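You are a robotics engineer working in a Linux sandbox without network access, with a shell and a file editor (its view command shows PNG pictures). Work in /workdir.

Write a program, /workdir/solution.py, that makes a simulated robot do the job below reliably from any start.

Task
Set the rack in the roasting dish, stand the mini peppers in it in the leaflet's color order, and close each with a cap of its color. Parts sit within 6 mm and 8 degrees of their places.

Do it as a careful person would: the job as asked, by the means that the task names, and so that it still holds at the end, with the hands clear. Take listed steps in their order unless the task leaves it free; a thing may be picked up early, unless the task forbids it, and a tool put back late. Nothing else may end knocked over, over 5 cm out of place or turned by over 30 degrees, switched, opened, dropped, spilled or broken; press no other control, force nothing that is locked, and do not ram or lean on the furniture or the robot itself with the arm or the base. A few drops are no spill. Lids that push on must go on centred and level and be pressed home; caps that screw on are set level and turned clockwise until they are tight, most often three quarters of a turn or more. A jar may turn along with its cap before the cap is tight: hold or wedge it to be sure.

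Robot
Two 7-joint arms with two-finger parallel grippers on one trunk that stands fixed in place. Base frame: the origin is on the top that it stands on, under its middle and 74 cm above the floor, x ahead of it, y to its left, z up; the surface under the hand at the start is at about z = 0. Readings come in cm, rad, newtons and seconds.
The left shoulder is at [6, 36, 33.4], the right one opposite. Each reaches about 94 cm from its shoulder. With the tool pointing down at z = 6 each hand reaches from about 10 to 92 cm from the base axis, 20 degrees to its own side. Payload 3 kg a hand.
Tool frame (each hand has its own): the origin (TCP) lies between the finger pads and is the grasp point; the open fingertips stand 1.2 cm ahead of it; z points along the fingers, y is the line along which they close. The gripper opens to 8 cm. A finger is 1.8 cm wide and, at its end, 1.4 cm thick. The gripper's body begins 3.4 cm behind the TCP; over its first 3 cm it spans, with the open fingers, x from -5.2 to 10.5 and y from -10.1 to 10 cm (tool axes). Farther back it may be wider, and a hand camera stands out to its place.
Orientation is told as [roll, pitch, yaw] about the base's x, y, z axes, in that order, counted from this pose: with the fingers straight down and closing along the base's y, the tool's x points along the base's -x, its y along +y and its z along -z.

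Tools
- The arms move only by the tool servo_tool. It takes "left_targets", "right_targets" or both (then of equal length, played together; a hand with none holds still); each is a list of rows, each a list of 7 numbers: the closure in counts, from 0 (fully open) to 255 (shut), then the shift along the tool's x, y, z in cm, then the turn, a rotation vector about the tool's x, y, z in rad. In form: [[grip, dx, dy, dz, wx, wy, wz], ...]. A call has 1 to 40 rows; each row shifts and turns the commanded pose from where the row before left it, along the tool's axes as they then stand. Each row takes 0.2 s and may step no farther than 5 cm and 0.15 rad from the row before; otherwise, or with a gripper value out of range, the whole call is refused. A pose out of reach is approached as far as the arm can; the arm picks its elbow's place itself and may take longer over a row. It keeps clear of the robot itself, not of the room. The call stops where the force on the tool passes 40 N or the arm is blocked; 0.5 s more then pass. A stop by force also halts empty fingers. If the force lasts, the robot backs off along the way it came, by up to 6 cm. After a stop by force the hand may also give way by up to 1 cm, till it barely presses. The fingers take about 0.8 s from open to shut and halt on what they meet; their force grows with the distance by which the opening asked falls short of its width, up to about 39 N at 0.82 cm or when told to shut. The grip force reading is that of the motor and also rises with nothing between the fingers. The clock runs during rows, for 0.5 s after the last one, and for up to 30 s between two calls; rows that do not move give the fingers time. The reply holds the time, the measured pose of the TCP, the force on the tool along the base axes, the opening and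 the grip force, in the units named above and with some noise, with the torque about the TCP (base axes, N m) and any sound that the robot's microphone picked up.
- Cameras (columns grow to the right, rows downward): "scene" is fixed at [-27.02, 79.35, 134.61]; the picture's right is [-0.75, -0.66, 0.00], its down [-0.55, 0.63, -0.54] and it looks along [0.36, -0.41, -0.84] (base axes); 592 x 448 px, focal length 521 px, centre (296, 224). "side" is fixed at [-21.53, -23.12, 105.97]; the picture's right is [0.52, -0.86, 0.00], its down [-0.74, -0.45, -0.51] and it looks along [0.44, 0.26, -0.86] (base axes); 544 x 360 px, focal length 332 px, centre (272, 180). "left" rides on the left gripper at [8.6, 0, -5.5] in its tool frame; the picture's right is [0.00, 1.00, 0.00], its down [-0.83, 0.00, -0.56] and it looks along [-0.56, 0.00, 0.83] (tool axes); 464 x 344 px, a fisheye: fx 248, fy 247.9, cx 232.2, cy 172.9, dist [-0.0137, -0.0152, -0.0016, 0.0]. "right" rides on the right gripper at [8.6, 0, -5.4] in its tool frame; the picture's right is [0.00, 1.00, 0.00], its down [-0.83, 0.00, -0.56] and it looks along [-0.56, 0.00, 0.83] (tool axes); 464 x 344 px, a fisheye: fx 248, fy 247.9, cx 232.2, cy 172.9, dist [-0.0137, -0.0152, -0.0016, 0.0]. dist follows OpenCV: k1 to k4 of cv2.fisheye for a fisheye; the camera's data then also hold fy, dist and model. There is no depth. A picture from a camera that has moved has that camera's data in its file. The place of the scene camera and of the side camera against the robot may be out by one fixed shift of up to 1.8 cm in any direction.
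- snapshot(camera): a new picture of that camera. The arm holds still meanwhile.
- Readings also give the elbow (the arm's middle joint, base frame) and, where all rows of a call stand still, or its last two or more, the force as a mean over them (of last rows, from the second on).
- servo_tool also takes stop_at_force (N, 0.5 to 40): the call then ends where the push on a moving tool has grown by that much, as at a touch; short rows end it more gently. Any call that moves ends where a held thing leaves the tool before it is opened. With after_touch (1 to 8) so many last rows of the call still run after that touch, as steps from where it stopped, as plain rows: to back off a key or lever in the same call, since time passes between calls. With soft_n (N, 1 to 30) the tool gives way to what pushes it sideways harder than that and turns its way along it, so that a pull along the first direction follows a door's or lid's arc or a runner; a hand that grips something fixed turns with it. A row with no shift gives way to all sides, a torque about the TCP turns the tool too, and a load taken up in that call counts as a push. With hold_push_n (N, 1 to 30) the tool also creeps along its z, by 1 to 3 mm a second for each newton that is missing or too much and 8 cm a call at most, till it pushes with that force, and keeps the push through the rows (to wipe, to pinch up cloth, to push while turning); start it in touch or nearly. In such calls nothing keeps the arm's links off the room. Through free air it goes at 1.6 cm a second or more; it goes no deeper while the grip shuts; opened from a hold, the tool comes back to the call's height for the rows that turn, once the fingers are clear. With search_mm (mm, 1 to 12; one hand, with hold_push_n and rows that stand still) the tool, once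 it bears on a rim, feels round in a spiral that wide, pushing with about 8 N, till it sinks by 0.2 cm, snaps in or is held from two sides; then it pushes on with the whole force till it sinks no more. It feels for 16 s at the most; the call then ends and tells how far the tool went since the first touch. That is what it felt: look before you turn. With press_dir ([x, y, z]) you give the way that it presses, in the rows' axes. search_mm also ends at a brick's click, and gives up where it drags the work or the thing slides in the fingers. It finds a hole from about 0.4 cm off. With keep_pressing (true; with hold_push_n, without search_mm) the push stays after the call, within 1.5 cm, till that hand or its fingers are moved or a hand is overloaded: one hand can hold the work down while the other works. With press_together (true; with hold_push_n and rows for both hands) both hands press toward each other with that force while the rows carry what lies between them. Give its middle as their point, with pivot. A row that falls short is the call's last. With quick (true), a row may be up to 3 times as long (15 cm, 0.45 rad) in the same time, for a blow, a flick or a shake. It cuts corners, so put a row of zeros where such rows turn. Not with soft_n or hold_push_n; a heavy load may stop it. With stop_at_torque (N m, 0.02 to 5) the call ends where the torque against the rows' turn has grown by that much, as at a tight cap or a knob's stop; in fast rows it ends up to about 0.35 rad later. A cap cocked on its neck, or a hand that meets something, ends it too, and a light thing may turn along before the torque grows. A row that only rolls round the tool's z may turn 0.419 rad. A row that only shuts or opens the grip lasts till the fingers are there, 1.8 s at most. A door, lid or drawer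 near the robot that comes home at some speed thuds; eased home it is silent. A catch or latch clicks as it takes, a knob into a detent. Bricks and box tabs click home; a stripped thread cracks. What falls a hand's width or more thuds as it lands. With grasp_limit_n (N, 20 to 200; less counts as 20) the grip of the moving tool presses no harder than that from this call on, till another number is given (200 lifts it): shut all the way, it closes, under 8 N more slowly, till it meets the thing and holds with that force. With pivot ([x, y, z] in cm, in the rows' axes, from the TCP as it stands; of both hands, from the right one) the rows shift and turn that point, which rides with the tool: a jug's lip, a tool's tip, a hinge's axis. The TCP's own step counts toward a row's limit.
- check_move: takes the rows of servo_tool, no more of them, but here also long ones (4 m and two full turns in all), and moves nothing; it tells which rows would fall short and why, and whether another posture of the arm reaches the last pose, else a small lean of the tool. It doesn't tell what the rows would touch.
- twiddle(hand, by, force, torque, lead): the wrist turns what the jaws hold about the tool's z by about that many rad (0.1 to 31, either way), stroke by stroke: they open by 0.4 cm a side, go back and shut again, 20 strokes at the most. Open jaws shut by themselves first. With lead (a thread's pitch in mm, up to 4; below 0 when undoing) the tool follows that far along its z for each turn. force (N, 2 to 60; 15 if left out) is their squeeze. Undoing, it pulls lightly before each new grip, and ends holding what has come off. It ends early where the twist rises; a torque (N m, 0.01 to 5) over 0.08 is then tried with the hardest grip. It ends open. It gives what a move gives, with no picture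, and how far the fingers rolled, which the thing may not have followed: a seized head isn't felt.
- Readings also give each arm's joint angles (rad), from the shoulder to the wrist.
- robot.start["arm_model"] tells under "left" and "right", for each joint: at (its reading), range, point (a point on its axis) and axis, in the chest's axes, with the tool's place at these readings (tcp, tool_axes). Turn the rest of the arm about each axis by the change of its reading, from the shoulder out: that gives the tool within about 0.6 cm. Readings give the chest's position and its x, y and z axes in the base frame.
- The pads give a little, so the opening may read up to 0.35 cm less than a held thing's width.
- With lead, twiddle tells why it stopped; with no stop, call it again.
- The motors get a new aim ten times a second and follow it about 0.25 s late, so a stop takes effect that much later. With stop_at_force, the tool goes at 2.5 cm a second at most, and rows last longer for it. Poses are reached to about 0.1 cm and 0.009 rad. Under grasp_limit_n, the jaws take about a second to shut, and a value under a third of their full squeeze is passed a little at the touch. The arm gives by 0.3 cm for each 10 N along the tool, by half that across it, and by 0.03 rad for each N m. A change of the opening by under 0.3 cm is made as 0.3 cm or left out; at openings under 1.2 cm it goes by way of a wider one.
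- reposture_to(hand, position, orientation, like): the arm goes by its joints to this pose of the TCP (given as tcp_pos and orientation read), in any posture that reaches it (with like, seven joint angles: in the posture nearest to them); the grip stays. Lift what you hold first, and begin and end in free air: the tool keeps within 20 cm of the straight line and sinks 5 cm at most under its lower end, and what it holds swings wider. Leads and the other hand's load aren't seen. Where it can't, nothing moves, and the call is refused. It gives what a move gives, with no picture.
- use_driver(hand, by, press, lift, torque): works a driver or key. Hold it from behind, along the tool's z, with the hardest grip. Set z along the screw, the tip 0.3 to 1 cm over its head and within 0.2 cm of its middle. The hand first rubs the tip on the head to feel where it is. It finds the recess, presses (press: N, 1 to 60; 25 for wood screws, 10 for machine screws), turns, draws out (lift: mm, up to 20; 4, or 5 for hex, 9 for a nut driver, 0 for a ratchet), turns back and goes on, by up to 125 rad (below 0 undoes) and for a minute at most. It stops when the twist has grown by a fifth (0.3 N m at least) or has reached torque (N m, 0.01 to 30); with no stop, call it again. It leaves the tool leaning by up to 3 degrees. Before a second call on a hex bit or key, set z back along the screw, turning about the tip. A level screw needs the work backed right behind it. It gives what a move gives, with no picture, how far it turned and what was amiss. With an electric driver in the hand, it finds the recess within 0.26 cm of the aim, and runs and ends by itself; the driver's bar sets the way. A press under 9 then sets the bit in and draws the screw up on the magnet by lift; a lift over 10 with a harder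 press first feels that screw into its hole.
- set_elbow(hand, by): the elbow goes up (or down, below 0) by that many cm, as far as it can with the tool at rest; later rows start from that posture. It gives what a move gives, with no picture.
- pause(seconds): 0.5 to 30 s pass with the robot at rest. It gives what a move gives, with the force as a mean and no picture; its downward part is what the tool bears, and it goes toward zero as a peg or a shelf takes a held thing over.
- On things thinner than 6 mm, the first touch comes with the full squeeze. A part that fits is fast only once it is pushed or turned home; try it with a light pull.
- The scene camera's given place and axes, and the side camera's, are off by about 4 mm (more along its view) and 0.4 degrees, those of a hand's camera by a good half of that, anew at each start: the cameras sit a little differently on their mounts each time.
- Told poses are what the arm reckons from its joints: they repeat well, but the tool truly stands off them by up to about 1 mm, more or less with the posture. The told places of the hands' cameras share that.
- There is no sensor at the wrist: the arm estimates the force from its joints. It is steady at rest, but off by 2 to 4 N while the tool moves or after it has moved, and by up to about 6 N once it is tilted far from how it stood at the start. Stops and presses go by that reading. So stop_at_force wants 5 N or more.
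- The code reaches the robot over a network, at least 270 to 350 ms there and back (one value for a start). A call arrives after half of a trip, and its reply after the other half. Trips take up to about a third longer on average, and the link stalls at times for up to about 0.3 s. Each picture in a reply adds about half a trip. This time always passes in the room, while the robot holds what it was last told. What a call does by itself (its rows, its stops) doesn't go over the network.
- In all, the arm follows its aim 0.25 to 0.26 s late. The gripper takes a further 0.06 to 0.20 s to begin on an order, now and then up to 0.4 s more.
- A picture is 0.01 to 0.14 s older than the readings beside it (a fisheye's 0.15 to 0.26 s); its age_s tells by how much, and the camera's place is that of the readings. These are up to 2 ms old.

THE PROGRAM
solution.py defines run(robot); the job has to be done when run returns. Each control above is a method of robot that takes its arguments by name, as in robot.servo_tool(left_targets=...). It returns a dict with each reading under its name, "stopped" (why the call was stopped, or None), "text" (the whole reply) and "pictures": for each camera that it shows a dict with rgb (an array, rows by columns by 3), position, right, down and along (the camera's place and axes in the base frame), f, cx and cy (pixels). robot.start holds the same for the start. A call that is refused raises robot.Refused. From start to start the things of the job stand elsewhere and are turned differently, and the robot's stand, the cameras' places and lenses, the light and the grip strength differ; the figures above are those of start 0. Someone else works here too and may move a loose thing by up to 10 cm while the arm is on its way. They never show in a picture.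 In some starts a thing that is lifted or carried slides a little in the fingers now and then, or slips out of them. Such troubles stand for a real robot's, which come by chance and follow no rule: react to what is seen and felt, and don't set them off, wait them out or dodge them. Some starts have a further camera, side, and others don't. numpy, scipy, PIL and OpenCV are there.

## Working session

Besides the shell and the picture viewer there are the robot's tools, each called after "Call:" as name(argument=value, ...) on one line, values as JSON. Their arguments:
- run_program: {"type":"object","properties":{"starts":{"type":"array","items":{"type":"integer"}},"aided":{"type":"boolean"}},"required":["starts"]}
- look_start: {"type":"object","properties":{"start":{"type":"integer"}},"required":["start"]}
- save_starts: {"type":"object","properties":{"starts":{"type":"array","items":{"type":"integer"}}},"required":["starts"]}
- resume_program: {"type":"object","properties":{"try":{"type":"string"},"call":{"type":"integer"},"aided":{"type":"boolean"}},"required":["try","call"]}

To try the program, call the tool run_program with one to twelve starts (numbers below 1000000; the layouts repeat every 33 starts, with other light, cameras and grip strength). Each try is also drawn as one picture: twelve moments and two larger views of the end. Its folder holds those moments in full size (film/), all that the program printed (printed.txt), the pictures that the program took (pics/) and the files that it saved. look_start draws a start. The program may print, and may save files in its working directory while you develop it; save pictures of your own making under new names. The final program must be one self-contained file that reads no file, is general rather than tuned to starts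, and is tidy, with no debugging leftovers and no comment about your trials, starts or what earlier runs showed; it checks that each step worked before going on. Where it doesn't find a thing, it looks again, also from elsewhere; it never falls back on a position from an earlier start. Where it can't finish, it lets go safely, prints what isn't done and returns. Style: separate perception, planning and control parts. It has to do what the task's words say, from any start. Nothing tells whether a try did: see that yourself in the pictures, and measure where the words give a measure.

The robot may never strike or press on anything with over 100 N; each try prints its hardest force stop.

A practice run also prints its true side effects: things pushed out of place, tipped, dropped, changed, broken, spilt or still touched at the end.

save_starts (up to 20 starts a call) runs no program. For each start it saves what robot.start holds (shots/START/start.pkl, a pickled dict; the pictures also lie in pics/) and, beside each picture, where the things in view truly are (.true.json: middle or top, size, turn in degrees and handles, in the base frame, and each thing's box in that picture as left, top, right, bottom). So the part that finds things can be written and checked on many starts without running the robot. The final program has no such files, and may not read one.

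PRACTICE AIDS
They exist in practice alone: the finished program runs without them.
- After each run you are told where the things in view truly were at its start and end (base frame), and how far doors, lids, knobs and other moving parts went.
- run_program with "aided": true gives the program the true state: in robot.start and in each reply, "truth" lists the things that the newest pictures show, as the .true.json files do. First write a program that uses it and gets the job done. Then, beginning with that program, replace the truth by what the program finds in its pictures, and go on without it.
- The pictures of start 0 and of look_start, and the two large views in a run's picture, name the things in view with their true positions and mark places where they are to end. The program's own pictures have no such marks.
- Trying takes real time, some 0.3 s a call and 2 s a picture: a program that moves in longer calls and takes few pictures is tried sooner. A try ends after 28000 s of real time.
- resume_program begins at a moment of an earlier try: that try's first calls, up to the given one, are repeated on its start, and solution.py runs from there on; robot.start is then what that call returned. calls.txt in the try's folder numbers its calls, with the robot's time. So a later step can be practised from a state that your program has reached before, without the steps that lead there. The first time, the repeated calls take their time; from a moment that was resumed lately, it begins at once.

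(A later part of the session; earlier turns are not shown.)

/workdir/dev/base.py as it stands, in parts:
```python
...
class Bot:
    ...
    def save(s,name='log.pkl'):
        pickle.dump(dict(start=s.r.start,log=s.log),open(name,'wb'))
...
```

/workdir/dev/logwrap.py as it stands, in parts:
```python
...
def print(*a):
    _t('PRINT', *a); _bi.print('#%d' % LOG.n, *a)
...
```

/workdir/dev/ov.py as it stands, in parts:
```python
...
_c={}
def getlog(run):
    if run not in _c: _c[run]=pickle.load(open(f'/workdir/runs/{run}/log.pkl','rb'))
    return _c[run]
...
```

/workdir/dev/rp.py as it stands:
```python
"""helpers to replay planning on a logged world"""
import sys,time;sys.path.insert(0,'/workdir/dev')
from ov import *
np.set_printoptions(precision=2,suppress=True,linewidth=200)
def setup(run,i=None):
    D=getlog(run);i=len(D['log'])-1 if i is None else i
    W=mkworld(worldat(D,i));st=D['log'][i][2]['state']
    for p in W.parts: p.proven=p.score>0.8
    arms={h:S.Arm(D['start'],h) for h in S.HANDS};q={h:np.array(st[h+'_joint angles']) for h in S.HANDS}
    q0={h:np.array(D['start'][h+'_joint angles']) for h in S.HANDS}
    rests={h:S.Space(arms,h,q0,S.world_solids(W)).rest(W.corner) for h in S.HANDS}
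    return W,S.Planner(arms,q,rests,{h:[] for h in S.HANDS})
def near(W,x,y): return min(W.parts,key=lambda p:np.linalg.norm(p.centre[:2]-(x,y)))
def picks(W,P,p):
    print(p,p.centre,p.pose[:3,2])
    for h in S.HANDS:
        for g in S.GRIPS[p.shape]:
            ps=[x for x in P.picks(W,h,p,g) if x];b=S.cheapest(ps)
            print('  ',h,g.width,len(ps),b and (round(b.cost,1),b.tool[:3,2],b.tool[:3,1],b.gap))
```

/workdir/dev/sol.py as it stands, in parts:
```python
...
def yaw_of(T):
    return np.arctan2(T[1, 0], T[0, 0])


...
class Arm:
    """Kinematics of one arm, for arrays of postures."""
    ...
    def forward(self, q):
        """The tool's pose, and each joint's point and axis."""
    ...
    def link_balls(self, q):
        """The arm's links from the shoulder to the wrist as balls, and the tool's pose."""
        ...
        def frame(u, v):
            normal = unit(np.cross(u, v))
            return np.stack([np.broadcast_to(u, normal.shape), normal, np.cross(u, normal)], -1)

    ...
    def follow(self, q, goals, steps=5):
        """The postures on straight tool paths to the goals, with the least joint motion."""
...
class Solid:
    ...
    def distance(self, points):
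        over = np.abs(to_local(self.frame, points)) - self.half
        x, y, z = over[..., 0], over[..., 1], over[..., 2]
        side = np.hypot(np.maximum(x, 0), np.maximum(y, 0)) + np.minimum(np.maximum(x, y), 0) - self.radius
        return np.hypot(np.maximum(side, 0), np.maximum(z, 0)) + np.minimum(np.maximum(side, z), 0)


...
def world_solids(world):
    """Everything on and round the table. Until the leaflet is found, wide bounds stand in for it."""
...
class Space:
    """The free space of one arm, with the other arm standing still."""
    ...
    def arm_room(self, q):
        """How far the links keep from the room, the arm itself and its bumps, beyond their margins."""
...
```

Call:
run_program(starts=[344,345,346,347,348,349,350,351], aided=true)

```text
start 344: the program ran to its end; ended at 999 s after 472 calls; force stops 0; side effects: none; picture: runs/054_start344/film.png
truly, at the start (base frame, cm): cream roasting dish middle [32.8, 18.1, 1.7], turned -90.0 degrees; steel pepper rack middle [27.4, 61.2, 2.5], turned -92.0 degrees; red mini pepper middle [21.9, -17.6, 3.8], turned 92.0 degrees; red pepper cap middle [51.9, 54.6, 2.9], turned -90.0 degrees; yellow mini pepper middle [29.8, -10.5, 3.8], turned -176.0 degrees; yellow pepper cap middle [44.0, 46.9, 2.9], turned -50.0 degrees; green mini pepper middle [44.3, -34.8, 2.3], turned -92.0 degrees; green pepper cap middle [44.0, 70.2, 2.9], turned -10.0 degrees; orange mini pepper middle [17.8, -24.6, 2.8], turned 178.0 degrees; orange pepper cap middle [51.9, 62.4, 2.9], turned 30.0 degrees; orange mini pepper middle [33.3, -18.5, 3.8], turned 10.0 degrees; orange pepper cap middle [57.6, 45.6, 2.3], turned -20.0 degrees; green mini pepper middle [14.8, -13.7, 2.8],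 turned 94.0 degrees; green pepper cap middle [44.0, 54.6, 2.9], turned 110.0 degrees; yellow mini pepper middle [27.5, -36.4, 3.8], turned -169.0 degrees; yellow pepper cap middle [54.8, 76.3, 2.1], turned 75.0 degrees
truly, at the end (base frame, cm): cream roasting dish middle [32.8, 18.1, 1.7], turned -90.0 degrees; steel pepper rack middle [32.8, 18.1, 2.9], turned -90.0 degrees; red mini pepper middle [36.8, 30.2, 3.2], turned 84.0 degrees; red pepper cap middle [36.8, 30.2, 7.3], turned -108.0 degrees; yellow mini pepper middle [28.6, 14.3, 3.2], turned -177.0 degrees; yellow pepper cap middle [28.5, 14.2, 7.3], turned -99.0 degrees; green mini pepper middle [28.4, 22.3, 3.2], turned 90.0 degrees; green pepper cap middle [37.1, 14.0, 7.3], turned 42.0 degrees; orange mini pepper middle [28.3, 30.2, 3.2], turned 150.0 degrees; orange pepper cap middle [28.3, 30.3, 7.3], turned -40.0 degrees; orange mini pepper middle [37.2, 6.4, 3.2], turned 0.0 degrees; orange pepper cap middle [37.2, 6.3, 7.3], turned 168.0 degrees; green mini pepper middle [37.1, 13.9, 3.2], turned 102.0 degrees; green pepper cap middle [28.5, 22.3, 7.3], turned 16.0 degrees; yellow mini pepper middle [37.1, 22.3, 3.2], turned 177.0 degrees; yellow pepper cap middle [37.1, 22.3, 7.3], turned 55.0 degrees
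#48 Trying again: the fingers closed to 0.0 cm on the steel rack.
#178 DROP red pepper [50.3 31.1 13.1]
#181 Trying again: the red pepper slipped out of the fingers.
#337 DROP green cap [50.1  6.7 14.2]
#340 Trying again: the green cap slipped out of the fingers.
#390 DROP green cap [49.4  9.4 13.5]
#472 The job is done.
cpu 109 pics 105 t 998.4 MB 337

start 345: the program ran to its end; ended at 1140 s after 492 calls; force stops 0; side effects: none; picture: runs/054_start345/film.png
truly, at the start (base frame, cm): cream roasting dish middle [32.5, 18.9, 1.7], turned -87.0 degrees; steel pepper rack middle [27.2, 62.4, 2.5], turned -89.0 degrees; red mini pepper middle [24.7, -18.5, 3.8], turned -90.0 degrees; red pepper cap middle [56.5, 50.8, 2.9], turned 0.0 degrees; yellow mini pepper middle [35.7, -10.0, 3.8], turned -12.0 degrees; yellow pepper cap middle [46.2, 46.5, 2.9], turned -50.0 degrees; green mini pepper middle [43.0, -34.5, 2.3], turned -87.0 degrees; green pepper cap middle [44.9, 73.8, 2.9], turned -167.0 degrees; orange mini pepper middle [23.2, -10.0, 3.8], turned 89.0 degrees; orange pepper cap middle [58.0, 61.4, 2.9], turned 113.0 degrees; orange mini pepper middle [36.8, -17.9, 3.8], turned 58.0 degrees; orange pepper cap middle [54.7, 44.0, 2.9], turned 93.0 degrees; green mini pepper middle [15.6, -11.1, 2.8], turned 80.0 degrees; green pepper cap middle [46.2, 54.3, 2.9], turned 110.0 degrees; yellow mini pepper middle [23.4, -34.9, 3.8], turned 52.0 degrees; yellow pepper cap middle [57.4, 72.3, 2.9], turned -91.0 degrees
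truly, at the end (base frame, cm): cream roasting dish middle [32.5, 18.9, 1.7], turned -87.0 degrees; steel pepper rack middle [32.4, 18.8, 2.9], turned -87.0 degrees; red mini pepper middle [36.0, 31.2, 3.2], turned 22.0 degrees; red pepper cap middle [47.8, 7.0, 1.4], turned -75.0 degrees; yellow mini pepper middle [28.3, 14.6, 3.2], turned 51.0 degrees; yellow pepper cap middle [28.2, 14.7, 7.3], turned -146.0 degrees; green mini pepper middle [27.8, 22.8, 3.2], turned 18.0 degrees; green pepper cap middle [36.9, 15.3, 7.3], turned 136.0 degrees; orange mini pepper middle [37.4, 7.1, 3.2], turned 97.0 degrees; orange pepper cap middle [37.3, 7.0, 7.3], turned -39.0 degrees; orange mini pepper middle [27.5, 30.8, 3.2], turned 28.0 degrees; orange pepper cap middle [27.4, 30.8, 7.3], turned 43.0 degrees; green mini pepper middle [36.9, 15.3, 3.2], turned 20.0 degrees; green pepper cap middle [27.9, 22.8, 7.3], turned 30.0 degrees; yellow mini pepper middle [36.3, 23.1, 3.2], turned 58.0 degrees; yellow pepper cap middle [36.3, 23.3, 7.3], turned -160.0 degrees
#49 Trying again: the fingers closed to 0.0 cm on the steel rack.
#172 DROP green pepper [49.9 14.1 13.5]
#175 Trying again: the green pepper slipped out of the fingers.
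#321 DROP red cap [49.5 28.7 13.2]
#324 Trying again: the red cap slipped out of the fingers.
#376 DROP red cap [50.2  9.6 12.9]
#404 Trying again: the fingers closed to 2.6 cm on the red cap.
#407 Trying again: no cap can be brought to its place.
#492 Not in place: red cap 5.
cpu 212 pics 115 t 1139.9 MB 347

start 346: the program ran to its end; ended at 933 s after 378 calls; force stops 0; side effects: none; picture: runs/054_start346/film.png
truly, at the start (base frame, cm): cream roasting dish middle [26.9, 24.4, 1.7], turned -87.0 degrees; steel pepper rack middle [23.1, 63.6, 2.5], turned -92.0 degrees; red mini pepper middle [10.2, -3.9, 2.8], turned 137.0 degrees; red pepper cap middle [50.2, 60.3, 2.9], turned -4.0 degrees; yellow mini pepper middle [29.3, -1.2, 3.8], turned -14.0 degrees; yellow pepper cap middle [41.0, 52.9, 2.9], turned -48.0 degrees; green mini pepper middle [29.4, -32.4, 3.8], turned 69.0 degrees; green pepper cap middle [40.3, 76.2, 2.9], turned -8.0 degrees; orange mini pepper middle [9.9, -18.5, 2.8], turned -81.0 degrees; orange pepper cap middle [51.1, 69.0, 2.9], turned -100.0 degrees; orange mini pepper middle [33.4, -9.8, 3.8], turned 87.0 degrees; orange pepper cap middle [48.9, 53.2, 2.9], turned 72.0 degrees; green mini pepper middle [20.2, -4.7, 3.8], turned 36.0 degrees; green pepper cap middle [40.8, 60.7, 2.9], turned 112.0 degrees; yellow mini pepper middle [20.5, -28.7, 3.8], turned 61.0 degrees; yellow pepper cap middle [49.8, 79.2, 2.9], turned -132.0 degrees
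truly, at the end (base frame, cm): cream roasting dish middle [26.9, 24.4, 1.7], turned -87.0 degrees; steel pepper rack middle [26.9, 24.3, 2.9], turned -87.0 degrees; red mini pepper middle [30.4, 36.5, 3.2], turned -168.0 degrees; red pepper cap middle [38.6, 10.3, 1.4], turned -153.0 degrees; yellow mini pepper middle [22.7, 20.2, 3.2], turned 49.0 degrees; yellow pepper cap middle [22.7, 20.3, 7.3], turned -103.0 degrees; green mini pepper middle [22.3, 28.3, 3.2], turned 20.0 degrees; green pepper cap middle [31.4, 20.4, 7.3], turned -141.0 degrees; orange mini pepper middle [32.0, 12.6, 3.2], turned -162.0 degrees; orange pepper cap middle [22.1, 36.2, 7.3], turned 175.0 degrees; orange mini pepper middle [22.2, 36.0, 3.2], turned 92.0 degrees; orange pepper cap middle [31.8, 12.6, 7.3], turned -40.0 degrees; green mini pepper middle [31.3, 20.6, 3.2], turned -20.0 degrees; green pepper cap middle [22.4, 28.2, 7.3], turned -26.0 degrees; yellow mini pepper middle [30.8, 28.7, 3.2], turned 43.0 degrees; yellow pepper cap middle [30.9, 28.6, 7.3], turned 145.0 degrees
#272 DROP red cap [43.6  9.8 13.1]
#275 Trying again: the red cap slipped out of the fingers.
#318 Trying again: no cap can be brought to its place.
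#378 Not in place: red cap 5.
cpu 221 pics 87 t 932.5 MB 314

start 347: the program ran to its end; ended at 1147 s after 527 calls; force stops 0; side effects: none; picture: runs/054_start347/film.png
truly, at the start (base frame, cm): cream roasting dish middle [26.3, 19.6, 1.7], turned -94.0 degrees; steel pepper rack middle [23.0, 60.3, 2.5], turned -93.0 degrees; red mini pepper middle [66.6, -25.8, 2.3], turned 155.0 degrees; red pepper cap middle [46.9, 54.6, 2.9], turned -90.0 degrees; yellow mini pepper middle [32.4, -12.6, 3.8], turned -84.0 degrees; yellow pepper cap middle [39.0, 46.9, 2.9], turned -50.0 degrees; green mini pepper middle [31.4, -39.4, 3.8], turned 56.0 degrees; green pepper cap middle [38.5, 76.4, 2.1], turned -148.0 degrees; orange mini pepper middle [29.2, -16.6, 3.3], turned -102.0 degrees; orange pepper cap middle [46.9, 62.4, 2.9], turned 30.0 degrees; orange mini pepper middle [33.2, -21.1, 3.8], turned -44.0 degrees; orange pepper cap middle [52.8, 46.8, 2.1], turned 109.0 degrees; green mini pepper middle [18.8, -10.1, 3.8], turned 49.0 degrees; green pepper cap middle [39.0, 54.6, 2.9], turned 110.0 degrees; yellow mini pepper middle [19.6, -36.1, 3.8], turned 52.0 degrees; yellow pepper cap middle [48.3, 76.0, 2.4], turned -131.0 degrees
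truly, at the end (base frame, cm): cream roasting dish middle [26.3, 19.6, 1.7], turned -94.0 degrees; steel pepper rack middle [26.2, 19.5, 2.9], turned -94.0 degrees; red mini pepper middle [31.3, 31.1, 3.2], turned -135.0 degrees; red pepper cap middle [21.2, 7.8, 7.3], turned -3.0 degrees; yellow mini pepper middle [30.8, 23.4, 3.2], turned -9.0 degrees; yellow pepper cap middle [21.6, 15.8, 7.3], turned -121.0 degrees; green mini pepper middle [30.4, 15.3, 3.2], turned 29.0 degrees; green pepper cap middle [30.3, 15.2, 7.3], turned -152.0 degrees; orange mini pepper middle [29.8, 7.5, 3.2], turned -153.0 degrees; orange pepper cap middle [22.8, 31.9, 7.3], turned -56.0 degrees; orange mini pepper middle [23.0, 31.9, 3.2], turned 5.0 degrees; orange pepper cap middle [29.9, 7.4, 7.3], turned 39.0 degrees; green mini pepper middle [22.2, 24.0, 3.2], turned -78.0 degrees; green pepper cap middle [22.2, 23.8, 7.3], turned 28.0 degrees; yellow mini pepper middle [21.5, 15.7, 3.2], turned -86.0 degrees; yellow pepper cap middle [30.9, 23.4, 7.3], turned -115.0 degrees
#48 Trying again: the fingers closed to 0.0 cm on the steel rack.
#55 Trying again: the steel rack slipped out of the fingers.
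#135 Trying again: the right arm met something.
#273 Trying again: the red pepper can't be taken as it lies.
#280 Trying again: the red pepper slipped out of the fingers.
#416 DROP red cap [46.4 21.4 12.4]
#419 Trying again: the red cap slipped out of the fingers.
#448 DROP red cap [46.3 22.  14. ]
#459 Trying again: no cap can be brought to its place.
#527 The job is done.
cpu 123 pics 115 t 1146.8 MB 344

start 348: the program ran to its end; ended at 1413 s after 647 calls; force stops 0; side effects: none; picture: runs/054_start348/film.png
truly, at the start (base frame, cm): cream roasting dish middle [31.4, 18.1, 1.7], turned -93.0 degrees; steel pepper rack middle [27.6, 60.1, 2.5], turned -92.0 degrees; red mini pepper middle [24.7, -18.5, 3.8], turned -90.0 degrees; red pepper cap middle [54.6, 57.0, 2.9], turned -88.0 degrees; yellow mini pepper middle [44.7, -11.8, 2.3], turned -97.0 degrees; yellow pepper cap middle [47.0, 48.9, 2.9], turned -48.0 degrees; green mini pepper middle [44.7, -33.7, 2.3], turned 85.0 degrees; green pepper cap middle [46.0, 72.2, 2.9], turned -8.0 degrees; orange mini pepper middle [23.4, -26.2, 3.8], turned -77.0 degrees; orange pepper cap middle [54.3, 64.8, 2.9], turned 32.0 degrees; orange mini pepper middle [33.3, -18.5, 3.8], turned 10.0 degrees; orange pepper cap middle [57.1, 47.0, 2.9], turned -51.0 degrees; green mini pepper middle [14.9, -12.2, 2.8], turned 169.0 degrees; green pepper cap middle [46.7, 56.7, 2.9], turned 112.0 degrees; yellow mini pepper middle [24.0, -37.0, 3.8], turned 117.0 degrees; yellow pepper cap middle [55.1, 76.1, 2.9], turned 53.0 degrees
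truly, at the end (base frame, cm): cream roasting dish middle [31.3, 17.7, 1.7], turned -93.0 degrees; steel pepper rack middle [31.3, 17.7, 2.9], turned -93.0 degrees; red mini pepper middle [36.3, 29.5, 3.2], turned -103.0 degrees; red pepper cap middle [45.9, 48.0, 2.9], turned -93.0 degrees; yellow mini pepper middle [35.9, 21.5, 3.2], turned 109.0 degrees; yellow pepper cap middle [26.8, 13.9, 7.3], turned -90.0 degrees; green mini pepper middle [27.1, 21.8, 3.2], turned -165.0 degrees; green pepper cap middle [27.1, 22.0, 7.3], turned -161.0 degrees; orange mini pepper middle [27.4, 29.9, 3.2], turned -128.0 degrees; orange pepper cap middle [34.9, 5.5, 7.3], turned -69.0 degrees; orange mini pepper middle [34.8, 5.7, 3.2], turned -97.0 degrees; orange pepper cap middle [27.5, 30.0, 7.3], turned 177.0 degrees; green mini pepper middle [35.3, 13.4, 3.2], turned 79.0 degrees; green pepper cap middle [35.2, 13.5, 7.3], turned -30.0 degrees; yellow mini pepper middle [26.6, 13.9, 3.2], turned -17.0 degrees; yellow pepper cap middle [35.8, 21.7, 7.3], turned 5.0 degrees
#101 Trying again: the right arm found no free way.
#170 DROP orange pepper [48.7 -2.5 13.6]
#173 Trying again: the orange pepper slipped out of the fingers.
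#334 DROP red cap [49.4 -0.1 13.3]
#337 Trying again: the red cap slipped out of the fingers.
#438 DROP red cap [48.8 26.7 12.5]
#542 Trying again: the red cap need not go there after all.
#544 Trying again: the red cap can't be taken as it lies.
#561 Trying again: the yellow cap need not go there after all.
#578 Trying again: no cap can be brought to its place.
#583 Trying again: the red cap can't be taken as it lies.
#619 Trying again: the orange cap slipped out of the fingers.
#647 Not in place: red cap 4, red cap 5.
cpu 159 pics 136 t 1413.1 MB 366

start 349: the program ran to its end; ended at 993 s after 461 calls; force stops 0; side effects: none; picture: runs/054_start349/film.png
truly, at the start (base frame, cm): cream roasting dish middle [30.6, 7.1, 1.7], turned -95.0 degrees; steel pepper rack middle [28.0, 50.4, 2.5], turned -91.0 degrees; red mini pepper middle [17.7, -42.5, 2.8], turned -170.0 degrees; red pepper cap middle [51.6, 46.0, 2.9], turned -91.0 degrees; yellow mini pepper middle [36.9, -19.4, 3.8], turned -35.0 degrees; yellow pepper cap middle [43.6, 38.3, 2.9], turned -51.0 degrees; green mini pepper middle [25.5, -39.0, 3.8], turned -5.0 degrees; green pepper cap middle [43.4, 67.6, 2.3], turned 80.0 degrees; orange mini pepper middle [14.9, -24.2, 2.8], turned 75.0 degrees; orange pepper cap middle [57.5, 54.7, 2.3], turned 170.0 degrees; orange mini pepper middle [30.8, -51.5, 2.8], turned 139.0 degrees; orange pepper cap middle [54.8, 36.9, 2.9], turned 47.0 degrees; green mini pepper middle [24.2, -26.3, 3.8], turned -13.0 degrees; green pepper cap middle [43.7, 46.1, 2.9], turned 109.0 degrees; yellow mini pepper middle [13.8, -52.4, 2.3], turned 113.0 degrees; yellow pepper cap middle [57.9, 64.2, 2.1], turned 66.0 degrees
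truly, at the end (base frame, cm): cream roasting dish middle [30.6, 7.1, 1.7], turned -95.0 degrees; steel pepper rack middle [30.7, 7.0, 2.9], turned -95.0 degrees; red mini pepper middle [25.4, -4.3, 3.2], turned -147.0 degrees; red pepper cap middle [36.1, 18.9, 7.3], turned -107.0 degrees; yellow mini pepper middle [26.0, 3.6, 3.2], turned -19.0 degrees; yellow pepper cap middle [26.0, 3.7, 7.3], turned -105.0 degrees; green mini pepper middle [34.6, 2.9, 3.2], turned -41.0 degrees; green pepper cap middle [26.7, 11.5, 7.3], turned 85.0 degrees; orange mini pepper middle [27.2, 19.6, 3.2], turned -14.0 degrees; orange pepper cap middle [34.0, -5.0, 7.3], turned 90.0 degrees; orange mini pepper middle [34.1, -5.1, 3.2], turned -130.0 degrees; orange pepper cap middle [27.1, 19.7, 7.3], turned -17.0 degrees; green mini pepper middle [26.6, 11.6, 3.2], turned -42.0 degrees; green pepper cap middle [34.5, 2.9, 7.3], turned 32.0 degrees; yellow mini pepper middle [35.4, 10.9, 3.2], turned 42.0 degrees; yellow pepper cap middle [35.3, 11.0, 7.3], turned -11.0 degrees
#157 Trying again: the red pepper can't be taken as it lies.
#263 Trying again: the green cap slipped out of the fingers.
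#351 DROP orange cap [47.4  1.4 14.2]
#354 Trying again: the orange cap slipped out of the fingers.
#392 DROP orange cap [46.9 -3.  12.1]
#461 The job is done.
cpu 120 pics 101 t 992.9 MB 332

start 350: the program ran to its end; ended at 1125 s after 525 calls; force stops 0; side effects: none; picture: runs/054_start350/film.png
truly, at the start (base frame, cm): cream roasting dish middle [27.1, 23.4, 1.7], turned -89.0 degrees; steel pepper rack middle [23.0, 64.9, 2.5], turned -92.0 degrees; red mini pepper middle [19.7, -13.4, 3.8], turned -88.0 degrees; red pepper cap middle [46.9, 59.6, 2.9], turned -90.0 degrees; yellow mini pepper middle [30.0, -9.8, 3.8], turned -117.0 degrees; yellow pepper cap middle [39.0, 51.9, 2.9], turned -50.0 degrees; green mini pepper middle [40.4, -28.1, 2.3], turned 105.0 degrees; green pepper cap middle [39.0, 77.5, 2.9], turned 112.0 degrees; orange mini pepper middle [12.6, -12.8, 2.8], turned 10.0 degrees; orange pepper cap middle [52.7, 67.3, 2.3], turned 95.0 degrees; orange mini pepper middle [32.9, -19.4, 3.8], turned -91.0 degrees; orange pepper cap middle [46.9, 51.9, 2.9], turned 70.0 degrees; green mini pepper middle [16.8, -3.5, 3.8], turned -31.0 degrees; green pepper cap middle [39.0, 59.6, 2.9], turned 110.0 degrees; yellow mini pepper middle [20.8, -40.7, 2.3], turned 8.0 degrees; yellow pepper cap middle [52.6, 77.2, 2.3], turned -16.0 degrees
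truly, at the end (base frame, cm): cream roasting dish middle [27.1, 23.4, 1.7], turned -89.0 degrees; steel pepper rack middle [27.1, 23.3, 2.9], turned -89.0 degrees; red mini pepper middle [22.9, 11.4, 3.2], turned -84.0 degrees; red pepper cap middle [23.0, 11.4, 7.3], turned -72.0 degrees; yellow mini pepper middle [22.9, 19.2, 3.2], turned -137.0 degrees; yellow pepper cap middle [22.9, 19.3, 7.3], turned -131.0 degrees; green mini pepper middle [31.7, 19.6, 3.2], turned 134.0 degrees; green pepper cap middle [22.8, 27.4, 7.3], turned -42.0 degrees; orange mini pepper middle [31.8, 11.6, 3.2], turned 3.0 degrees; orange pepper cap middle [22.4, 35.3, 7.3], turned -50.0 degrees; orange mini pepper middle [22.5, 35.4, 3.2], turned -129.0 degrees; orange pepper cap middle [31.7, 11.5, 7.3], turned 65.0 degrees; green mini pepper middle [22.8, 27.5, 3.2], turned -74.0 degrees; green pepper cap middle [31.8, 19.5, 7.3], turned -174.0 degrees; yellow mini pepper middle [31.5, 27.5, 3.2], turned 128.0 degrees; yellow pepper cap middle [31.5, 27.6, 7.3], turned 21.0 degrees
#197 DROP yellow pepper [41.5 32.5 13.2]
#200 Trying again: the yellow pepper slipped out of the fingers.
#238 Trying again: the yellow pepper could not be set down there.
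#342 DROP yellow cap [42.3 26.7 13. ]
#345 Trying again: the yellow cap slipped out of the fingers.
#420 DROP orange cap [44.2 21.4 12.4]
#423 Trying again: the orange cap slipped out of the fingers.
#450 Trying again: the orange cap is not where it was.
#466 Trying again: the fingers closed to 0.7 cm on the orange cap.
#481 Trying again: the fingers closed to 0.8 cm on the orange cap.
#525 The job is done.
cpu 136 pics 110 t 1124.9 MB 340

start 351: the program ran to its end; ended at 1137 s after 532 calls; force stops 0; side effects: none; picture: runs/054_start351/film.png
truly, at the start (base frame, cm): cream roasting dish middle [30.6, 17.0, 1.7], turned -94.0 degrees; steel pepper rack middle [28.9, 57.1, 2.5], turned -89.0 degrees; red mini pepper middle [16.4, -22.9, 2.8], turned 77.0 degrees; red pepper cap middle [51.9, 54.6, 2.9], turned -90.0 degrees; yellow mini pepper middle [36.6, -10.6, 3.8], turned -11.0 degrees; yellow pepper cap middle [44.0, 46.9, 2.9], turned -50.0 degrees; green mini pepper middle [33.7, -37.5, 3.8], turned 93.0 degrees; green pepper cap middle [44.8, 73.5, 2.9], turned 11.0 degrees; orange mini pepper middle [14.9, -15.3, 2.8], turned 99.0 degrees; orange pepper cap middle [57.8, 61.0, 2.1], turned 6.0 degrees; orange mini pepper middle [33.3, -18.5, 3.8], turned 10.0 degrees; orange pepper cap middle [51.9, 46.9, 2.9], turned 70.0 degrees; green mini pepper middle [24.7, -19.2, 3.8], turned -4.0 degrees; green pepper cap middle [44.0, 54.6, 2.9], turned 110.0 degrees; yellow mini pepper middle [20.1, -36.5, 3.8], turned -131.0 degrees; yellow pepper cap middle [57.7, 73.7, 2.3], turned -62.0 degrees
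truly, at the end (base frame, cm): cream roasting dish middle [30.6, 17.0, 1.7], turned -94.0 degrees; steel pepper rack middle [30.5, 16.9, 2.9], turned -94.0 degrees; red mini pepper middle [35.4, 28.8, 3.2], turned 49.0 degrees; red pepper cap middle [25.8, 5.4, 7.3], turned 77.0 degrees; yellow mini pepper middle [35.0, 20.8, 3.2], turned 86.0 degrees; yellow pepper cap middle [25.9, 13.4, 7.3], turned -94.0 degrees; green mini pepper middle [26.4, 21.3, 3.2], turned 90.0 degrees; green pepper cap middle [26.6, 21.4, 7.3], turned -78.0 degrees; orange mini pepper middle [27.1, 29.5, 3.2], turned 32.0 degrees; orange pepper cap middle [27.2, 29.4, 7.3], turned 142.0 degrees; orange mini pepper middle [34.0, 4.9, 3.2], turned 15.0 degrees; orange pepper cap middle [34.1, 4.8, 7.3], turned 74.0 degrees; green mini pepper middle [34.6, 12.6, 3.2], turned 130.0 degrees; green pepper cap middle [34.7, 12.7, 7.3], turned 13.0 degrees; yellow mini pepper middle [25.8, 13.4, 3.2], turned -141.0 degrees; yellow pepper cap middle [35.1, 20.9, 7.3], turned 135.0 degrees
#158 DROP green pepper [47.1  9.5 13.3]
#161 Trying again: the green pepper slipped out of the fingers.
#318 DROP red cap [48.8 14.5 14. ]
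#321 Trying again: the red cap slipped out of the fingers.
#374 Trying again: no cap can be brought to its place.
#382 Trying again: the red cap can't be taken as it lies.
#410 Trying again: the fingers closed to 3.5 cm on the red cap.
#455 DROP red cap [47.7  5.8 12.7]
#458 Trying again: the red cap slipped out of the fingers.
#532 The job is done.
cpu 126 pics 113 t 1136.9 MB 348
```

```bash
cd /workdir; cat dev/tr.sh; echo 347; bash dev/tr.sh 054_start347 118 140 230; echo 345; bash dev/tr.sh 054_start345 372 415 200
```

```text
#!/bin/bash
# tr.sh RUN from to [width]
awk -F'[# ]' -v a=$2 -v b=$3 '/^#/{on=($2>=a && $2<=b)} on' /workdir/runs/$1/trace.txt | sed -E 's/ dish\[[^]]*\]//; s/ rack\[[^]]*\]//; s/ t[0-9]+ c[0-9]+ +/ /; s/, /,/g; s/take_in -> //' | cut -c1-${4:-190}
347
#118 servo right [18.71,-9.95,14.16] gap 4.76 F [0.7,-1.1,-0.7]   
#118 plan_place -> right tcp[22.4,23.7,4.6] z[-0.28,0.19,-0.94] cost2.9
#119 repos right [21.23,7.33,14.56] gap 4.76 F [1.6,-2.2,-1.3]   
#120 repos right [22.35,23.76,13.56] gap 4.76 F [1.2,-1.9,-1.7]   
#121 pic37 8P 8C LOAD green pepper c[22.33,23.7,12.17] tilt2 s0.95 v1 intool[-1.41,-0.01,4.05]
#121 plan_place -> right tcp[22.3,23.9,4.7] z[-0.27,0.16,-0.95] cost1.2
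#122 servo right [22.34,23.81,11.67] gap 4.76 F [1.5,-2.0,-0.7]   
#123 servo right [22.32,23.98,4.64] gap 4.76 F [0.5,-1.3,-2.9] {'stop_at_force': 8.0}  
#123 release green pepper c[22.32,23.88,3.26] tilt0 s0.95 v1
#124 servo right [22.33,23.99,4.66] gap 5.97 F [1.3,-1.2,-1.5]   
#125 servo right [22.25,23.89,13.68] gap 5.97 F [1.1,0.5,1.0]   
#126 pic38 9P 8C
#126 next_move -> yellow pepper hole 5 cost 7.5
#127 repos right [39.12,-11.79,13.21] gap 5.97 F [1.4,-1.8,-0.5]   
#128 repos right [19.97,-35.93,14.83] gap 5.97 F [1.6,1.8,-1.5]   
#129 servo right [19.95,-35.93,14.82] gap 7.33 F [1.5,1.4,-1.5]   
#130 pic39 9P 8C
#130 take yellow pepper c[19.69,-36.06,3.91] tilt3 s0.99 v3 | right tcp[19.9,-36.1,5.8] z[-0.74,0.02,-0.67] cost2.5 | right tcp[22.1,15.8,5.2] z[-0.76,0.05,-0.64] cost4.0
#131 servo right [19.93,-36.08,11.82] gap 7.33 F [2.8,-1.4,-1.4]   
#132 servo right [19.78,-36.13,5.71] gap 7.33 F [1.4,-2.2,-0.7] {'stop_at_force': 8.0}  
#133 servo right [19.81,-36.13,5.7] gap 4.8 F [1.0,-0.2,-0.3] {'grasp_limit_n': 20}  
#134 servo right [19.71,-36.2,13.07] gap 4.8 F [0.6,-1.3,-2.3]   STOP stopped in row 6 (right hand): the arm was blocked (forearm on something outside); the commanded pose is now the measured one
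#134 TEXT ['the right forearm leant on something,up to 70 N']
#135 REFUSED reposture_to right [19.8,-36.1,5.7] [1.5,0.57,-1.19,2.9,0.69,1.12,-0.56] it found no way there; nothing moved
#135 PRINT Trying again: the right arm met something.
#135 plan_place -> right tcp[44.0,-45.8,4.7] z[-0.2,-0.74,-0.64] cost2.9
#135 plan_place -> right tcp[44.0,-45.8,4.7] z[-0.2,-0.74,-0.64] cost2.9
#136 repos right [44.03,-45.77,13.66] gap 4.8 F [2.1,-2.2,-0.6]   
#137 pic40 8P 8C LOAD yellow pepper c[43.91,-46.04,11.54] tilt2 s0.93 v1 intool[-3.73,0.01,3.37]
#137 plan_place -> right tcp[44.2,-45.7,5.0] z[-0.21,-0.76,-0.62] cost1.5
#138 servo right [44.16,-45.74,12.0] gap 4.8 F [2.1,-0.8,0.6]   
#139 servo right [44.1,-45.66,4.9] gap 4.8 F [0.7,-1.0,-0.5] {'stop_at_force': 8.0}  
#139 release yellow pepper c[43.92,-45.98,2.79] tilt0 s0.93 v1
#140 servo right [44.1,-45.66,4.91] gap 6.01 F [1.0,-1.0,0.3]   
345
#372 servo left [43.89,28.65,3.0] gap 7.0 F [-3.7,-1.3,0.7] {'stop_at_force': 8.0}  
#373 servo left [43.89,28.65,3.02] gap 4.43 F [-1.8,-0.7,0.6] {'grasp_limit_n': 20}  
#374 servo left [43.9,28.6,11.95] gap 4.42 F [-1.1,-0.6,-2.9]   
#375 repos left [50.03,9.62,17.86] gap 4.42 F [0.9,2.1,1.7]   
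#376 repos left [50.01,9.68,13.8] gap 4.42 F [-0.1,0.9,0.9]   
#376 PRINT DROP red cap [50.2  9.6 12.9]
#377 servo left [50.0,9.69,13.79] gap 8.0 F [-0.1,0.9,1.0]   
#378 servo left [50.0,9.7,13.77] gap 0.0 F [-0.1,0.9,1.0] {'grasp_limit_n': 20}  
#379 servo left [50.0,9.7,13.76] gap 8.0 F [-0.1,0.9,1.1]   
#379 search 
#380 repos left [47.04,5.39,14.68] gap 8.0 F [-0.9,-0.4,0.0]   
#381 repos left [51.48,10.3,25.79] gap 8.0 F [-0.2,-0.2,-0.9]   
#382 pic83 10P 8C
#383 repos left [41.63,9.35,15.9] gap 8.0 F [0.1,0.4,-0.4]  dq[-0.4,0.0,0.4,0.0,0.0,-0.0,-0.0] 
#384 pic84 10P 8C
#385 repos left [39.11,18.88,25.8] gap 8.0 F [0.4,0.3,1.0]   
#386 pic85 10P 8C
#387 repos left [47.35,38.82,34.24] gap 8.0 F [-2.0,-1.5,-1.4]   
#388 repos left [42.03,61.02,43.42] gap 8.0 F [-0.2,-2.2,0.5]   
#389 repos right [51.13,-9.13,25.78] gap 6.02 F [-1.1,1.7,-1.9]   
#390 pic86 10P 8C
#391 repos right [41.99,-40.33,43.4] gap 6.02 F [-2.7,0.4,-1.9]   
#392 repos left [33.44,19.93,25.83] gap 8.0 F [0.2,1.1,0.0]   
#393 pic87 10P 8C
#394 repos left [45.12,6.98,16.33] gap 8.0 F [-1.9,-1.2,0.2]   
#395 pic88 10P 8C
#395 next_move -> red cap hole None cost 14.2
#396 repos left [45.79,7.61,11.77] gap 8.0 F [-1.6,-1.4,1.3]   
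#397 servo left [45.79,7.63,11.75] gap 6.5 F [-2.1,-0.9,0.7]   
#398 pic89 10P 8C
#398 take red cap c[45.87,7.64,1.95] tilt131 s0.98 v3 | left tcp[45.8,7.6,2.7] z[-0.02,0.0,-1.0] cost11.4 | left tcp[33.9,-14.0,4.1] z[0.0,0.0,-1.0] cost1.8
#399 servo left [45.72,7.65,8.74] gap 6.5 F [0.2,-1.0,1.1]   
#400 servo left [45.76,7.6,2.77] gap 6.5 F [-3.4,2.0,2.3] {'stop_at_force': 8.0}  
#401 servo left [45.76,7.59,3.15] gap 2.57 F [-4.5,2.7,8.4] {'grasp_limit_n': 20}  
#402 servo left [45.82,7.53,3.38] gap 6.5 F [-0.5,-1.1,0.1]   
#403 servo left [45.88,7.68,11.79] gap 6.5 F [-0.6,-0.8,-0.2]   
#404 pic90 10P 8C
#404 PRINT Trying again: the fingers closed to 2.6 cm on the red cap.
#405 repos left [45.57,6.1,13.94] gap 6.5 F [0.3,-2.1,-0.7]   
#406 repos left [45.89,5.12,16.35] gap 6.5 F [-1.0,-0.6,-0.5]   
#407 pic91 10P 8C
#407 PRINT Trying again: no cap can be brought to its place.
#408 repos left [45.79,5.91,16.01] gap 6.5 F [-2.3,-1.6,2.1]   
#409 repos left [46.39,6.9,16.21] gap 6.5 F [-1.3,-1.4,-2.2]   
#410 pic92 10P 8C
#411 repos left [46.38,7.64,16.12] gap 6.5 F [-0.8,-0.5,0.6]   
#412 repos left [46.4,8.3,16.23] gap 6.5 F [-1.3,-1.4,0.2]   
#413 pic93 10P 8C
#413 next_move -> orange cap hole None cost 3.0
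#414 repos left [37.02,7.27,16.44] gap 6.5 F [-0.4,0.8,-1.1]   
#415 servo left [37.06,7.27,16.43] gap 7.01 F [-0.4,0.7,-1.1]   
```

```bash
cd /workdir/dev; grep -l "leant" ../runs/*/trace.txt | tr '\n' ' '; cat > q.py <<'E'
from rp import *
run='054_start347';D=getlog(run);W,P=setup(run,39);A=P.arms['right']
print('corner',W.corner,'leaflet',W.leaflet[:3,3],S.yaw_of(W.leaflet))
for n in (126,127,128,129,131,132,133,134,136):
    k=max(x for x in D['qs'] if x<=n);q={h:np.array(v) for h,v in D['qs'][k].items()};links,tool=A.link_balls(q['right'])
    sp=S.Space(P.arms,'right',q,S.world_solids(W))
    d=np.array([s.distance(links[:,:3])-links[:,3] for s in sp.solids]);i,j=np.unravel_index(d.argmin(),d.shape)
    print(n,q['right'],'room',sp.arm_room(q['right']).round(1),'nearest solid',i,sp.solids[i].frame[:3,3],'ball',j,links[j],d.min().round(1))
    if n==134: print(links);print(q['left'],P.arms['left'].link_balls(q['left'])[0][4:])
E
OMP_NUM_THREADS=1 python3 q.py; cat ../runs/054_start347/calls.txt | sed -n 130,138p; ls ../runs/054_start347/film
```

```text
../runs/016_start3/trace.txt ../runs/016_start7/trace.txt ../runs/017_start13/trace.txt ../runs/054_start347/trace.txt corner [ 67.5 -57.5] leaflet [44.57 14.55 -0.  ] -0.08904870988152398
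126 [1.01 0.47 0.26 2.   0.34 0.65 1.57] room 2.7 nearest solid 65 [ 6.49 29.54 33.39] ball 10 [17.46 17.12 35.71  6.  ] 4.2
127 [ 1.65  0.36 -1.05  2.36  0.44  1.11  0.45] room 1.2 nearest solid 7 [60.01 13.18 13.  ] ball 12 [46.84 -8.68 30.29  5.4 ] 2.7
128 [ 2.2   0.74 -1.81  2.95  0.49  1.43 -0.66] room 1.9 nearest solid 4 [-9.21  0.   54.08] ball 4 [ -0.25 -11.49  54.71   6.  ] 5.0
129 [ 2.2   0.74 -1.81  2.95  0.49  1.43 -0.66] room 1.9 nearest solid 4 [-9.21  0.   54.08] ball 4 [ -0.26 -11.48  54.7    6.  ] 5.0
131 [ 1.93  0.62 -1.69  2.94  0.58  1.34 -0.55] room 3.0 nearest solid 4 [-9.21  0.   54.08] ball 4 [  6.59 -12.46  56.64   6.  ] 10.8
132 [ 1.5   0.56 -1.2   2.9   0.69  1.11 -0.57] room 4.5 nearest solid 24 [ 31.49 -39.47   4.47] ball 12 [ 33.81 -36.44  18.55   5.4 ] 6.5
133 [ 1.5   0.57 -1.19  2.9   0.69  1.12 -0.56] room 4.5 nearest solid 24 [ 31.49 -39.47   4.47] ball 12 [ 33.89 -36.25  18.46   5.4 ] 6.4
134 [ 0.89 -0.38 -1.03  2.97 -0.31  1.26  0.25] room -1.0 nearest solid 2 [   0.  -107.9    0. ] ball 5 [  5.97 -51.44  62.63   6.  ] 0.5
[[  0.99 -31.86  33.39   6.4 ]
 [ 11.06 -40.09  33.39   6.4 ]
 [  2.89 -39.8   45.71   6.2 ]
 [  0.66 -42.54  54.51   6.2 ]
 [  7.09 -41.65  65.96   6.  ]
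 [  5.97 -51.44  62.63   6.  ]
 [ 17.78 -45.98  58.85   6.2 ]
 [ 20.29 -42.75  52.97   6.  ]
 [ 22.27 -36.63  47.69   4.6 ]
 [ 24.69 -32.92  41.92   4.2 ]
 [ 28.04 -31.85  34.66   6.  ]
 [ 29.27 -38.6   33.27   5.4 ]
 [ 33.75 -36.26  25.87   5.4 ]
 [ 37.81 -36.28  29.58   5.6 ]]
[-0.07 -0.43 -0.45  2.21 -0.18  1.33 -0.44] [[ 1.63 34.56 66.14  6.  ]
 [-3.15 43.61 64.26  6.  ]
 [ 8.57 45.19 70.86  6.2 ]
 [15.36 46.74 69.21  6.  ]
 [23.44 45.58 67.57  4.6 ]
 [30.45 46.67 65.92  4.2 ]
 [37.05 50.9  64.03  6.  ]
 [34.06 57.23 64.01  5.4 ]
 [42.02 60.99 62.3   5.4 ]
 [42.02 61.01 67.8   5.6 ]]
136 [ 0.64  0.16 -0.58  2.56 -0.91  1.02 -0.54] room 4.5 nearest solid 3 [68.5  0.  27.5] ball 13 [ 48.96 -27.53  29.34   5.6 ] 7.4
130 270.4 s snapshot
131 272.5 s servo_tool
132 277.0 s servo_tool
133 278.8 s servo_tool
134 282.4 s servo_tool
135 285.3 s reposture_to
136 285.7 s snapshot
137 287.3 s servo_tool
138 292.2 s servo_tool
00_0s.png
01_48s.png
02_84s.png
03_131s.png
04_188s.png
05_266s.png
06_372s.png
07_517s.png
08_712s.png
09_836s.png
10_980s.png
11_1147s.png
```

```bash
cd /workdir/dev; cat > q.py <<'E'
from rp import *
import os,pickle,ov
from multiprocessing import Pool
def one(run):
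    D=getlog(run);arms={h:S.Arm(D['start'],h) for h in S.HANDS};ks=sorted(D['qs']);out=[]
    for a,b in zip(ks,ks[1:]):
        if b in D['likes']: continue
        for h in S.HANDS:
            q0,q1=np.array(D['qs'][a][h]),np.array(D['qs'][b][h]);A=arms[h];T0,T1=A.forward(q0)[0],A.forward(q1)[0]
            if np.linalg.norm(T0[:3,3]-T1[:3,3])<1: continue
            p=A.follow(q0[None],T1[None])[0,-1];dev=np.linalg.norm(A.link_balls(p)[0]-A.link_balls(q1)[0],axis=1).max()
            out.append((int(run[:3]),int(run.split('start')[1]),b,h=='left',T1[2,3]-T0[2,3],dev,*q0,*p,*q1))
    lim=arms['left'].limits;ov._c.clear();return out,lim
runs=[r for r in sorted(os.listdir('/workdir/runs')) if int(r[:3])>=28 and os.path.exists(f'/workdir/runs/{r}/log.pkl')]
with Pool(2) as p: O=p.map(one,runs,2)
X=np.array([x for o,_ in O for x in o]);np.save('/tmp/dev.npy',X);print(O[0][1].T,len(runs),len(X))
print(np.percentile(X[:,5],[50,90,99,99.9]))
for x in X[np.argsort(-X[:,5])[:30]]: print(x[:4].astype(int),x[4:6],x[6:13],x[13:20],x[20:])
E
OMP_NUM_THREADS=1 python3 q.py
```

```text
[[-2.86 -1.73 -2.86  0.1  -2.86 -0.58 -3.65]
 [ 2.86  1.73  2.86  3.04  2.86  3.12  2.08]] 128 15158
[ 0.05  0.25  0.9  13.85]
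[ 54 347 134   0] [ 7.35 30.2 ] [ 1.5   0.57 -1.19  2.9   0.69  1.12 -0.56] [ 2.02  0.63 -1.79  2.95  0.54  1.37 -0.52] [ 0.89 -0.38 -1.03  2.97 -0.31  1.26  0.25]
[ 33 257 225   1] [-7.06 22.34] [-1.98  1.22  1.7   2.92 -0.89  1.69  0.93] [-1.85  1.15  1.39  2.9  -1.12  1.53  0.95] [-1.78  0.49  1.55  2.97 -0.68  1.02  0.59]
[ 30 218 246   1] [-7.01 21.33] [-1.97  1.17  1.72  2.93 -0.88  1.65  0.73] [-1.82  1.09  1.41  2.91 -1.1   1.48  0.75] [-1.77  0.46  1.57  2.97 -0.66  1.    0.41]
[ 28 200 244   1] [-6.94 20.67] [-1.44  0.97  1.81  2.89 -1.04  1.58 -2.93] [-1.24  0.88  1.48  2.87 -1.24  1.4  -2.86] [-1.24  0.26  1.62  2.92 -0.83  0.89 -3.13]
[ 30 218 264   1] [-6.84 20.43] [-1.42  1.08  1.77  2.92 -0.94  1.63  0.49] [-1.26  1.    1.45  2.89 -1.15  1.45  0.53] [-1.25  0.39  1.62  2.96 -0.73  0.98  0.22]
[ 42 325 360   1] [-6.9  19.56] [-0.95  1.02  1.75  2.85 -1.11  1.22 -2.48] [-0.78  0.94  1.44  2.83 -1.33  1.04 -2.39] [-0.7   0.35  1.49  2.9  -0.84  0.54 -2.69]
[ 42 325 324   1] [-6.93 18.99] [-1.57  1.07  1.76  2.85 -1.04  1.42 -2.63] [-1.42  1.01  1.46  2.84 -1.25  1.26 -2.56] [-1.38  0.44  1.53  2.89 -0.83  0.79 -2.83]
[ 36 267 260   1] [-7.04 17.61] [-1.31  0.95  1.85  2.9  -1.02  1.4   0.35] [-1.08  0.82  1.5   2.88 -1.22  1.19  0.43] [-1.11  0.3   1.66  2.93 -0.81  0.76  0.17]
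[ 42 323 321   1] [-7.   16.83] [-1.71  1.15  1.7   2.85 -1.02  1.32  0.97] [-1.57  1.1   1.41  2.83 -1.23  1.16  1.01] [-1.49  0.59  1.45  2.88 -0.85  0.75  0.76]
[ 33 257 272   1] [-6.83 16.56] [-1.96  0.92  1.85  2.91 -1.03  1.3   0.47] [-1.73  0.78  1.51  2.89 -1.23  1.08  0.56] [-1.78  0.29  1.68  2.94 -0.82  0.68  0.3 ]
[ 54 345 258   1] [-6.98 15.98] [-1.5   1.02  1.74  2.86 -0.92  1.28 -2.2 ] [-1.3   0.93  1.42  2.84 -1.11  1.09 -2.15] [-1.38  1.42  1.4   2.81 -1.35  1.52 -2.02]
[ 28 200 298   1] [-6.98 15.46] [-2.02  0.94  1.77  2.85 -1.06  1.16 -2.61] [-1.8   0.85  1.44  2.82 -1.27  0.98 -2.52] [-1.72  0.39  1.46  2.88 -0.88  0.59 -2.76]
[ 37 280 311   1] [-7.09 15.4 ] [-1.09  0.88  1.8   2.87 -1.03  1.07  0.66] [-0.83  0.75  1.42  2.84 -1.24  0.84  0.76] [-0.74  0.29  1.45  2.9  -0.77  0.47  0.46]
[ 35 280 343   1] [-7.04 14.8 ] [-1.1   0.86  1.81  2.88 -1.04  1.05  0.67] [-0.81  0.72  1.43  2.84 -1.24  0.82  0.76] [-0.73  0.28  1.46  2.9  -0.78  0.46  0.47]
[ 54 350 435   1] [ 8.95 13.97] [-0.28  0.4   0.65  2.85  0.44 -0.2  -0.1 ] [-1.12  0.16  1.62  2.92  0.71  0.03 -0.21] [-0.83 -0.27  1.39  2.84  1.18  0.4  -0.51]
[ 35 280 262   1] [-6.92 13.87] [-1.57  1.13  1.69  2.88 -0.85  1.59  0.83] [-1.41  1.07  1.39  2.86 -1.05  1.42  0.86] [-1.35  0.66  1.44  2.9  -0.79  1.1   0.64]
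[ 38 296 283   1] [-7.06 13.79] [-1.2   0.86  1.78  2.86 -1.03  1.03  0.91] [-0.94  0.73  1.41  2.83 -1.24  0.81  1.02] [-0.84  0.33  1.42  2.89 -0.83  0.47  0.76]
[ 29 216 290   1] [-7.04 13.09] [-1.29  0.83  1.83  2.9  -1.01  0.96  1.08] [-0.97  0.65  1.42  2.86 -1.2   0.7   1.18] [-0.9   0.26  1.47  2.92 -0.74  0.39  0.88]
[ 37 280 250   1] [-7.04 12.85] [-1.67  1.04  1.75  2.92 -0.78  1.48  0.84] [-1.49  0.94  1.42  2.91 -0.99  1.26  0.86] [-1.45  0.57  1.51  2.96 -0.69  0.99  0.63]
[ 30 226 390   1] [-7.09 12.56] [-1.08  0.78  1.86  2.91 -1.    0.95  0.56] [-0.73  0.56  1.42  2.88 -1.19  0.66  0.67] [-0.66  0.2   1.49  2.94 -0.7   0.36  0.35]
[ 54 345 304   1] [-1.81 12.26] [-1.62  0.93  1.8   2.85 -1.15  1.02 -2.48] [-1.62  0.96  1.7   2.87 -1.29  0.95 -2.72] [-1.74  0.61  1.86  2.91 -1.01  0.64 -2.88]
[ 36 283 376   1] [-7.26 12.26] [ 0.3  -0.14  0.51  2.91  0.36  0.12 -0.26] [ 0.85  0.16 -0.17  2.89 -0.15 -0.15  0.12] [ 0.46  0.22  0.    2.69 -1.47 -0.05  1.22]
[ 33 257 304   1] [-6.94 11.71] [-0.92  0.97  1.77  2.84 -1.17  1.27  0.17] [-0.72  0.9   1.45  2.81 -1.37  1.12  0.28] [-0.76  1.26  1.45  2.8  -1.53  1.45  0.31]
[ 54 346 258   1] [-6.98 11.56] [-1.74  0.95  1.79  2.87 -0.94  1.26  0.68] [-1.52  0.85  1.45  2.85 -1.13  1.05  0.74] [-1.49  0.5   1.5   2.89 -0.85  0.77  0.56]
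[ 37 280 295   1] [-6.95 11.43] [-1.71  0.91  1.81  2.87 -0.95  1.25  0.64] [-1.47  0.79  1.46  2.85 -1.13  1.04  0.71] [-1.44  0.45  1.51  2.89 -0.85  0.76  0.52]
[ 29 220 209   1] [-7.07 11.35] [-1.56  0.73  1.92  2.88 -0.99  1.42 -3.15] [-1.22  0.53  1.49  2.86 -1.11  1.15 -3.06] [-1.2   0.2   1.54  2.9  -0.85  0.88 -3.24]
[ 34 269 345   1] [-6.9 11.1] [-1.68  0.98  1.77  2.86 -0.95  1.24  0.99] [-1.48  0.89  1.45  2.84 -1.14  1.04  1.05] [-1.45  0.56  1.49  2.88 -0.87  0.78  0.87]
[ 35 280 247   1] [-6.89 10.93] [-2.09  0.96  1.78  2.94 -0.74  1.5   0.72] [-1.86  0.83  1.43  2.93 -0.92  1.26  0.74] [-1.83  0.51  1.52  2.96 -0.67  1.04  0.54]
[ 42 323 304   1] [-7.   10.83] [-2.08  0.86  1.87  2.92 -0.89  1.16  0.7 ] [-1.81  0.67  1.49  2.91 -1.07  0.88  0.77] [-1.83  0.36  1.61  2.95 -0.73  0.63  0.55]
[ 42 327 312   1] [-1.91 10.25] [-1.89  1.03  1.8   2.85 -1.1   1.12 -2.44] [-1.89  1.02  1.72  2.88 -1.22  1.03 -2.44] [-1.98  0.72  1.84  2.91 -0.99  0.77 -2.58]
```

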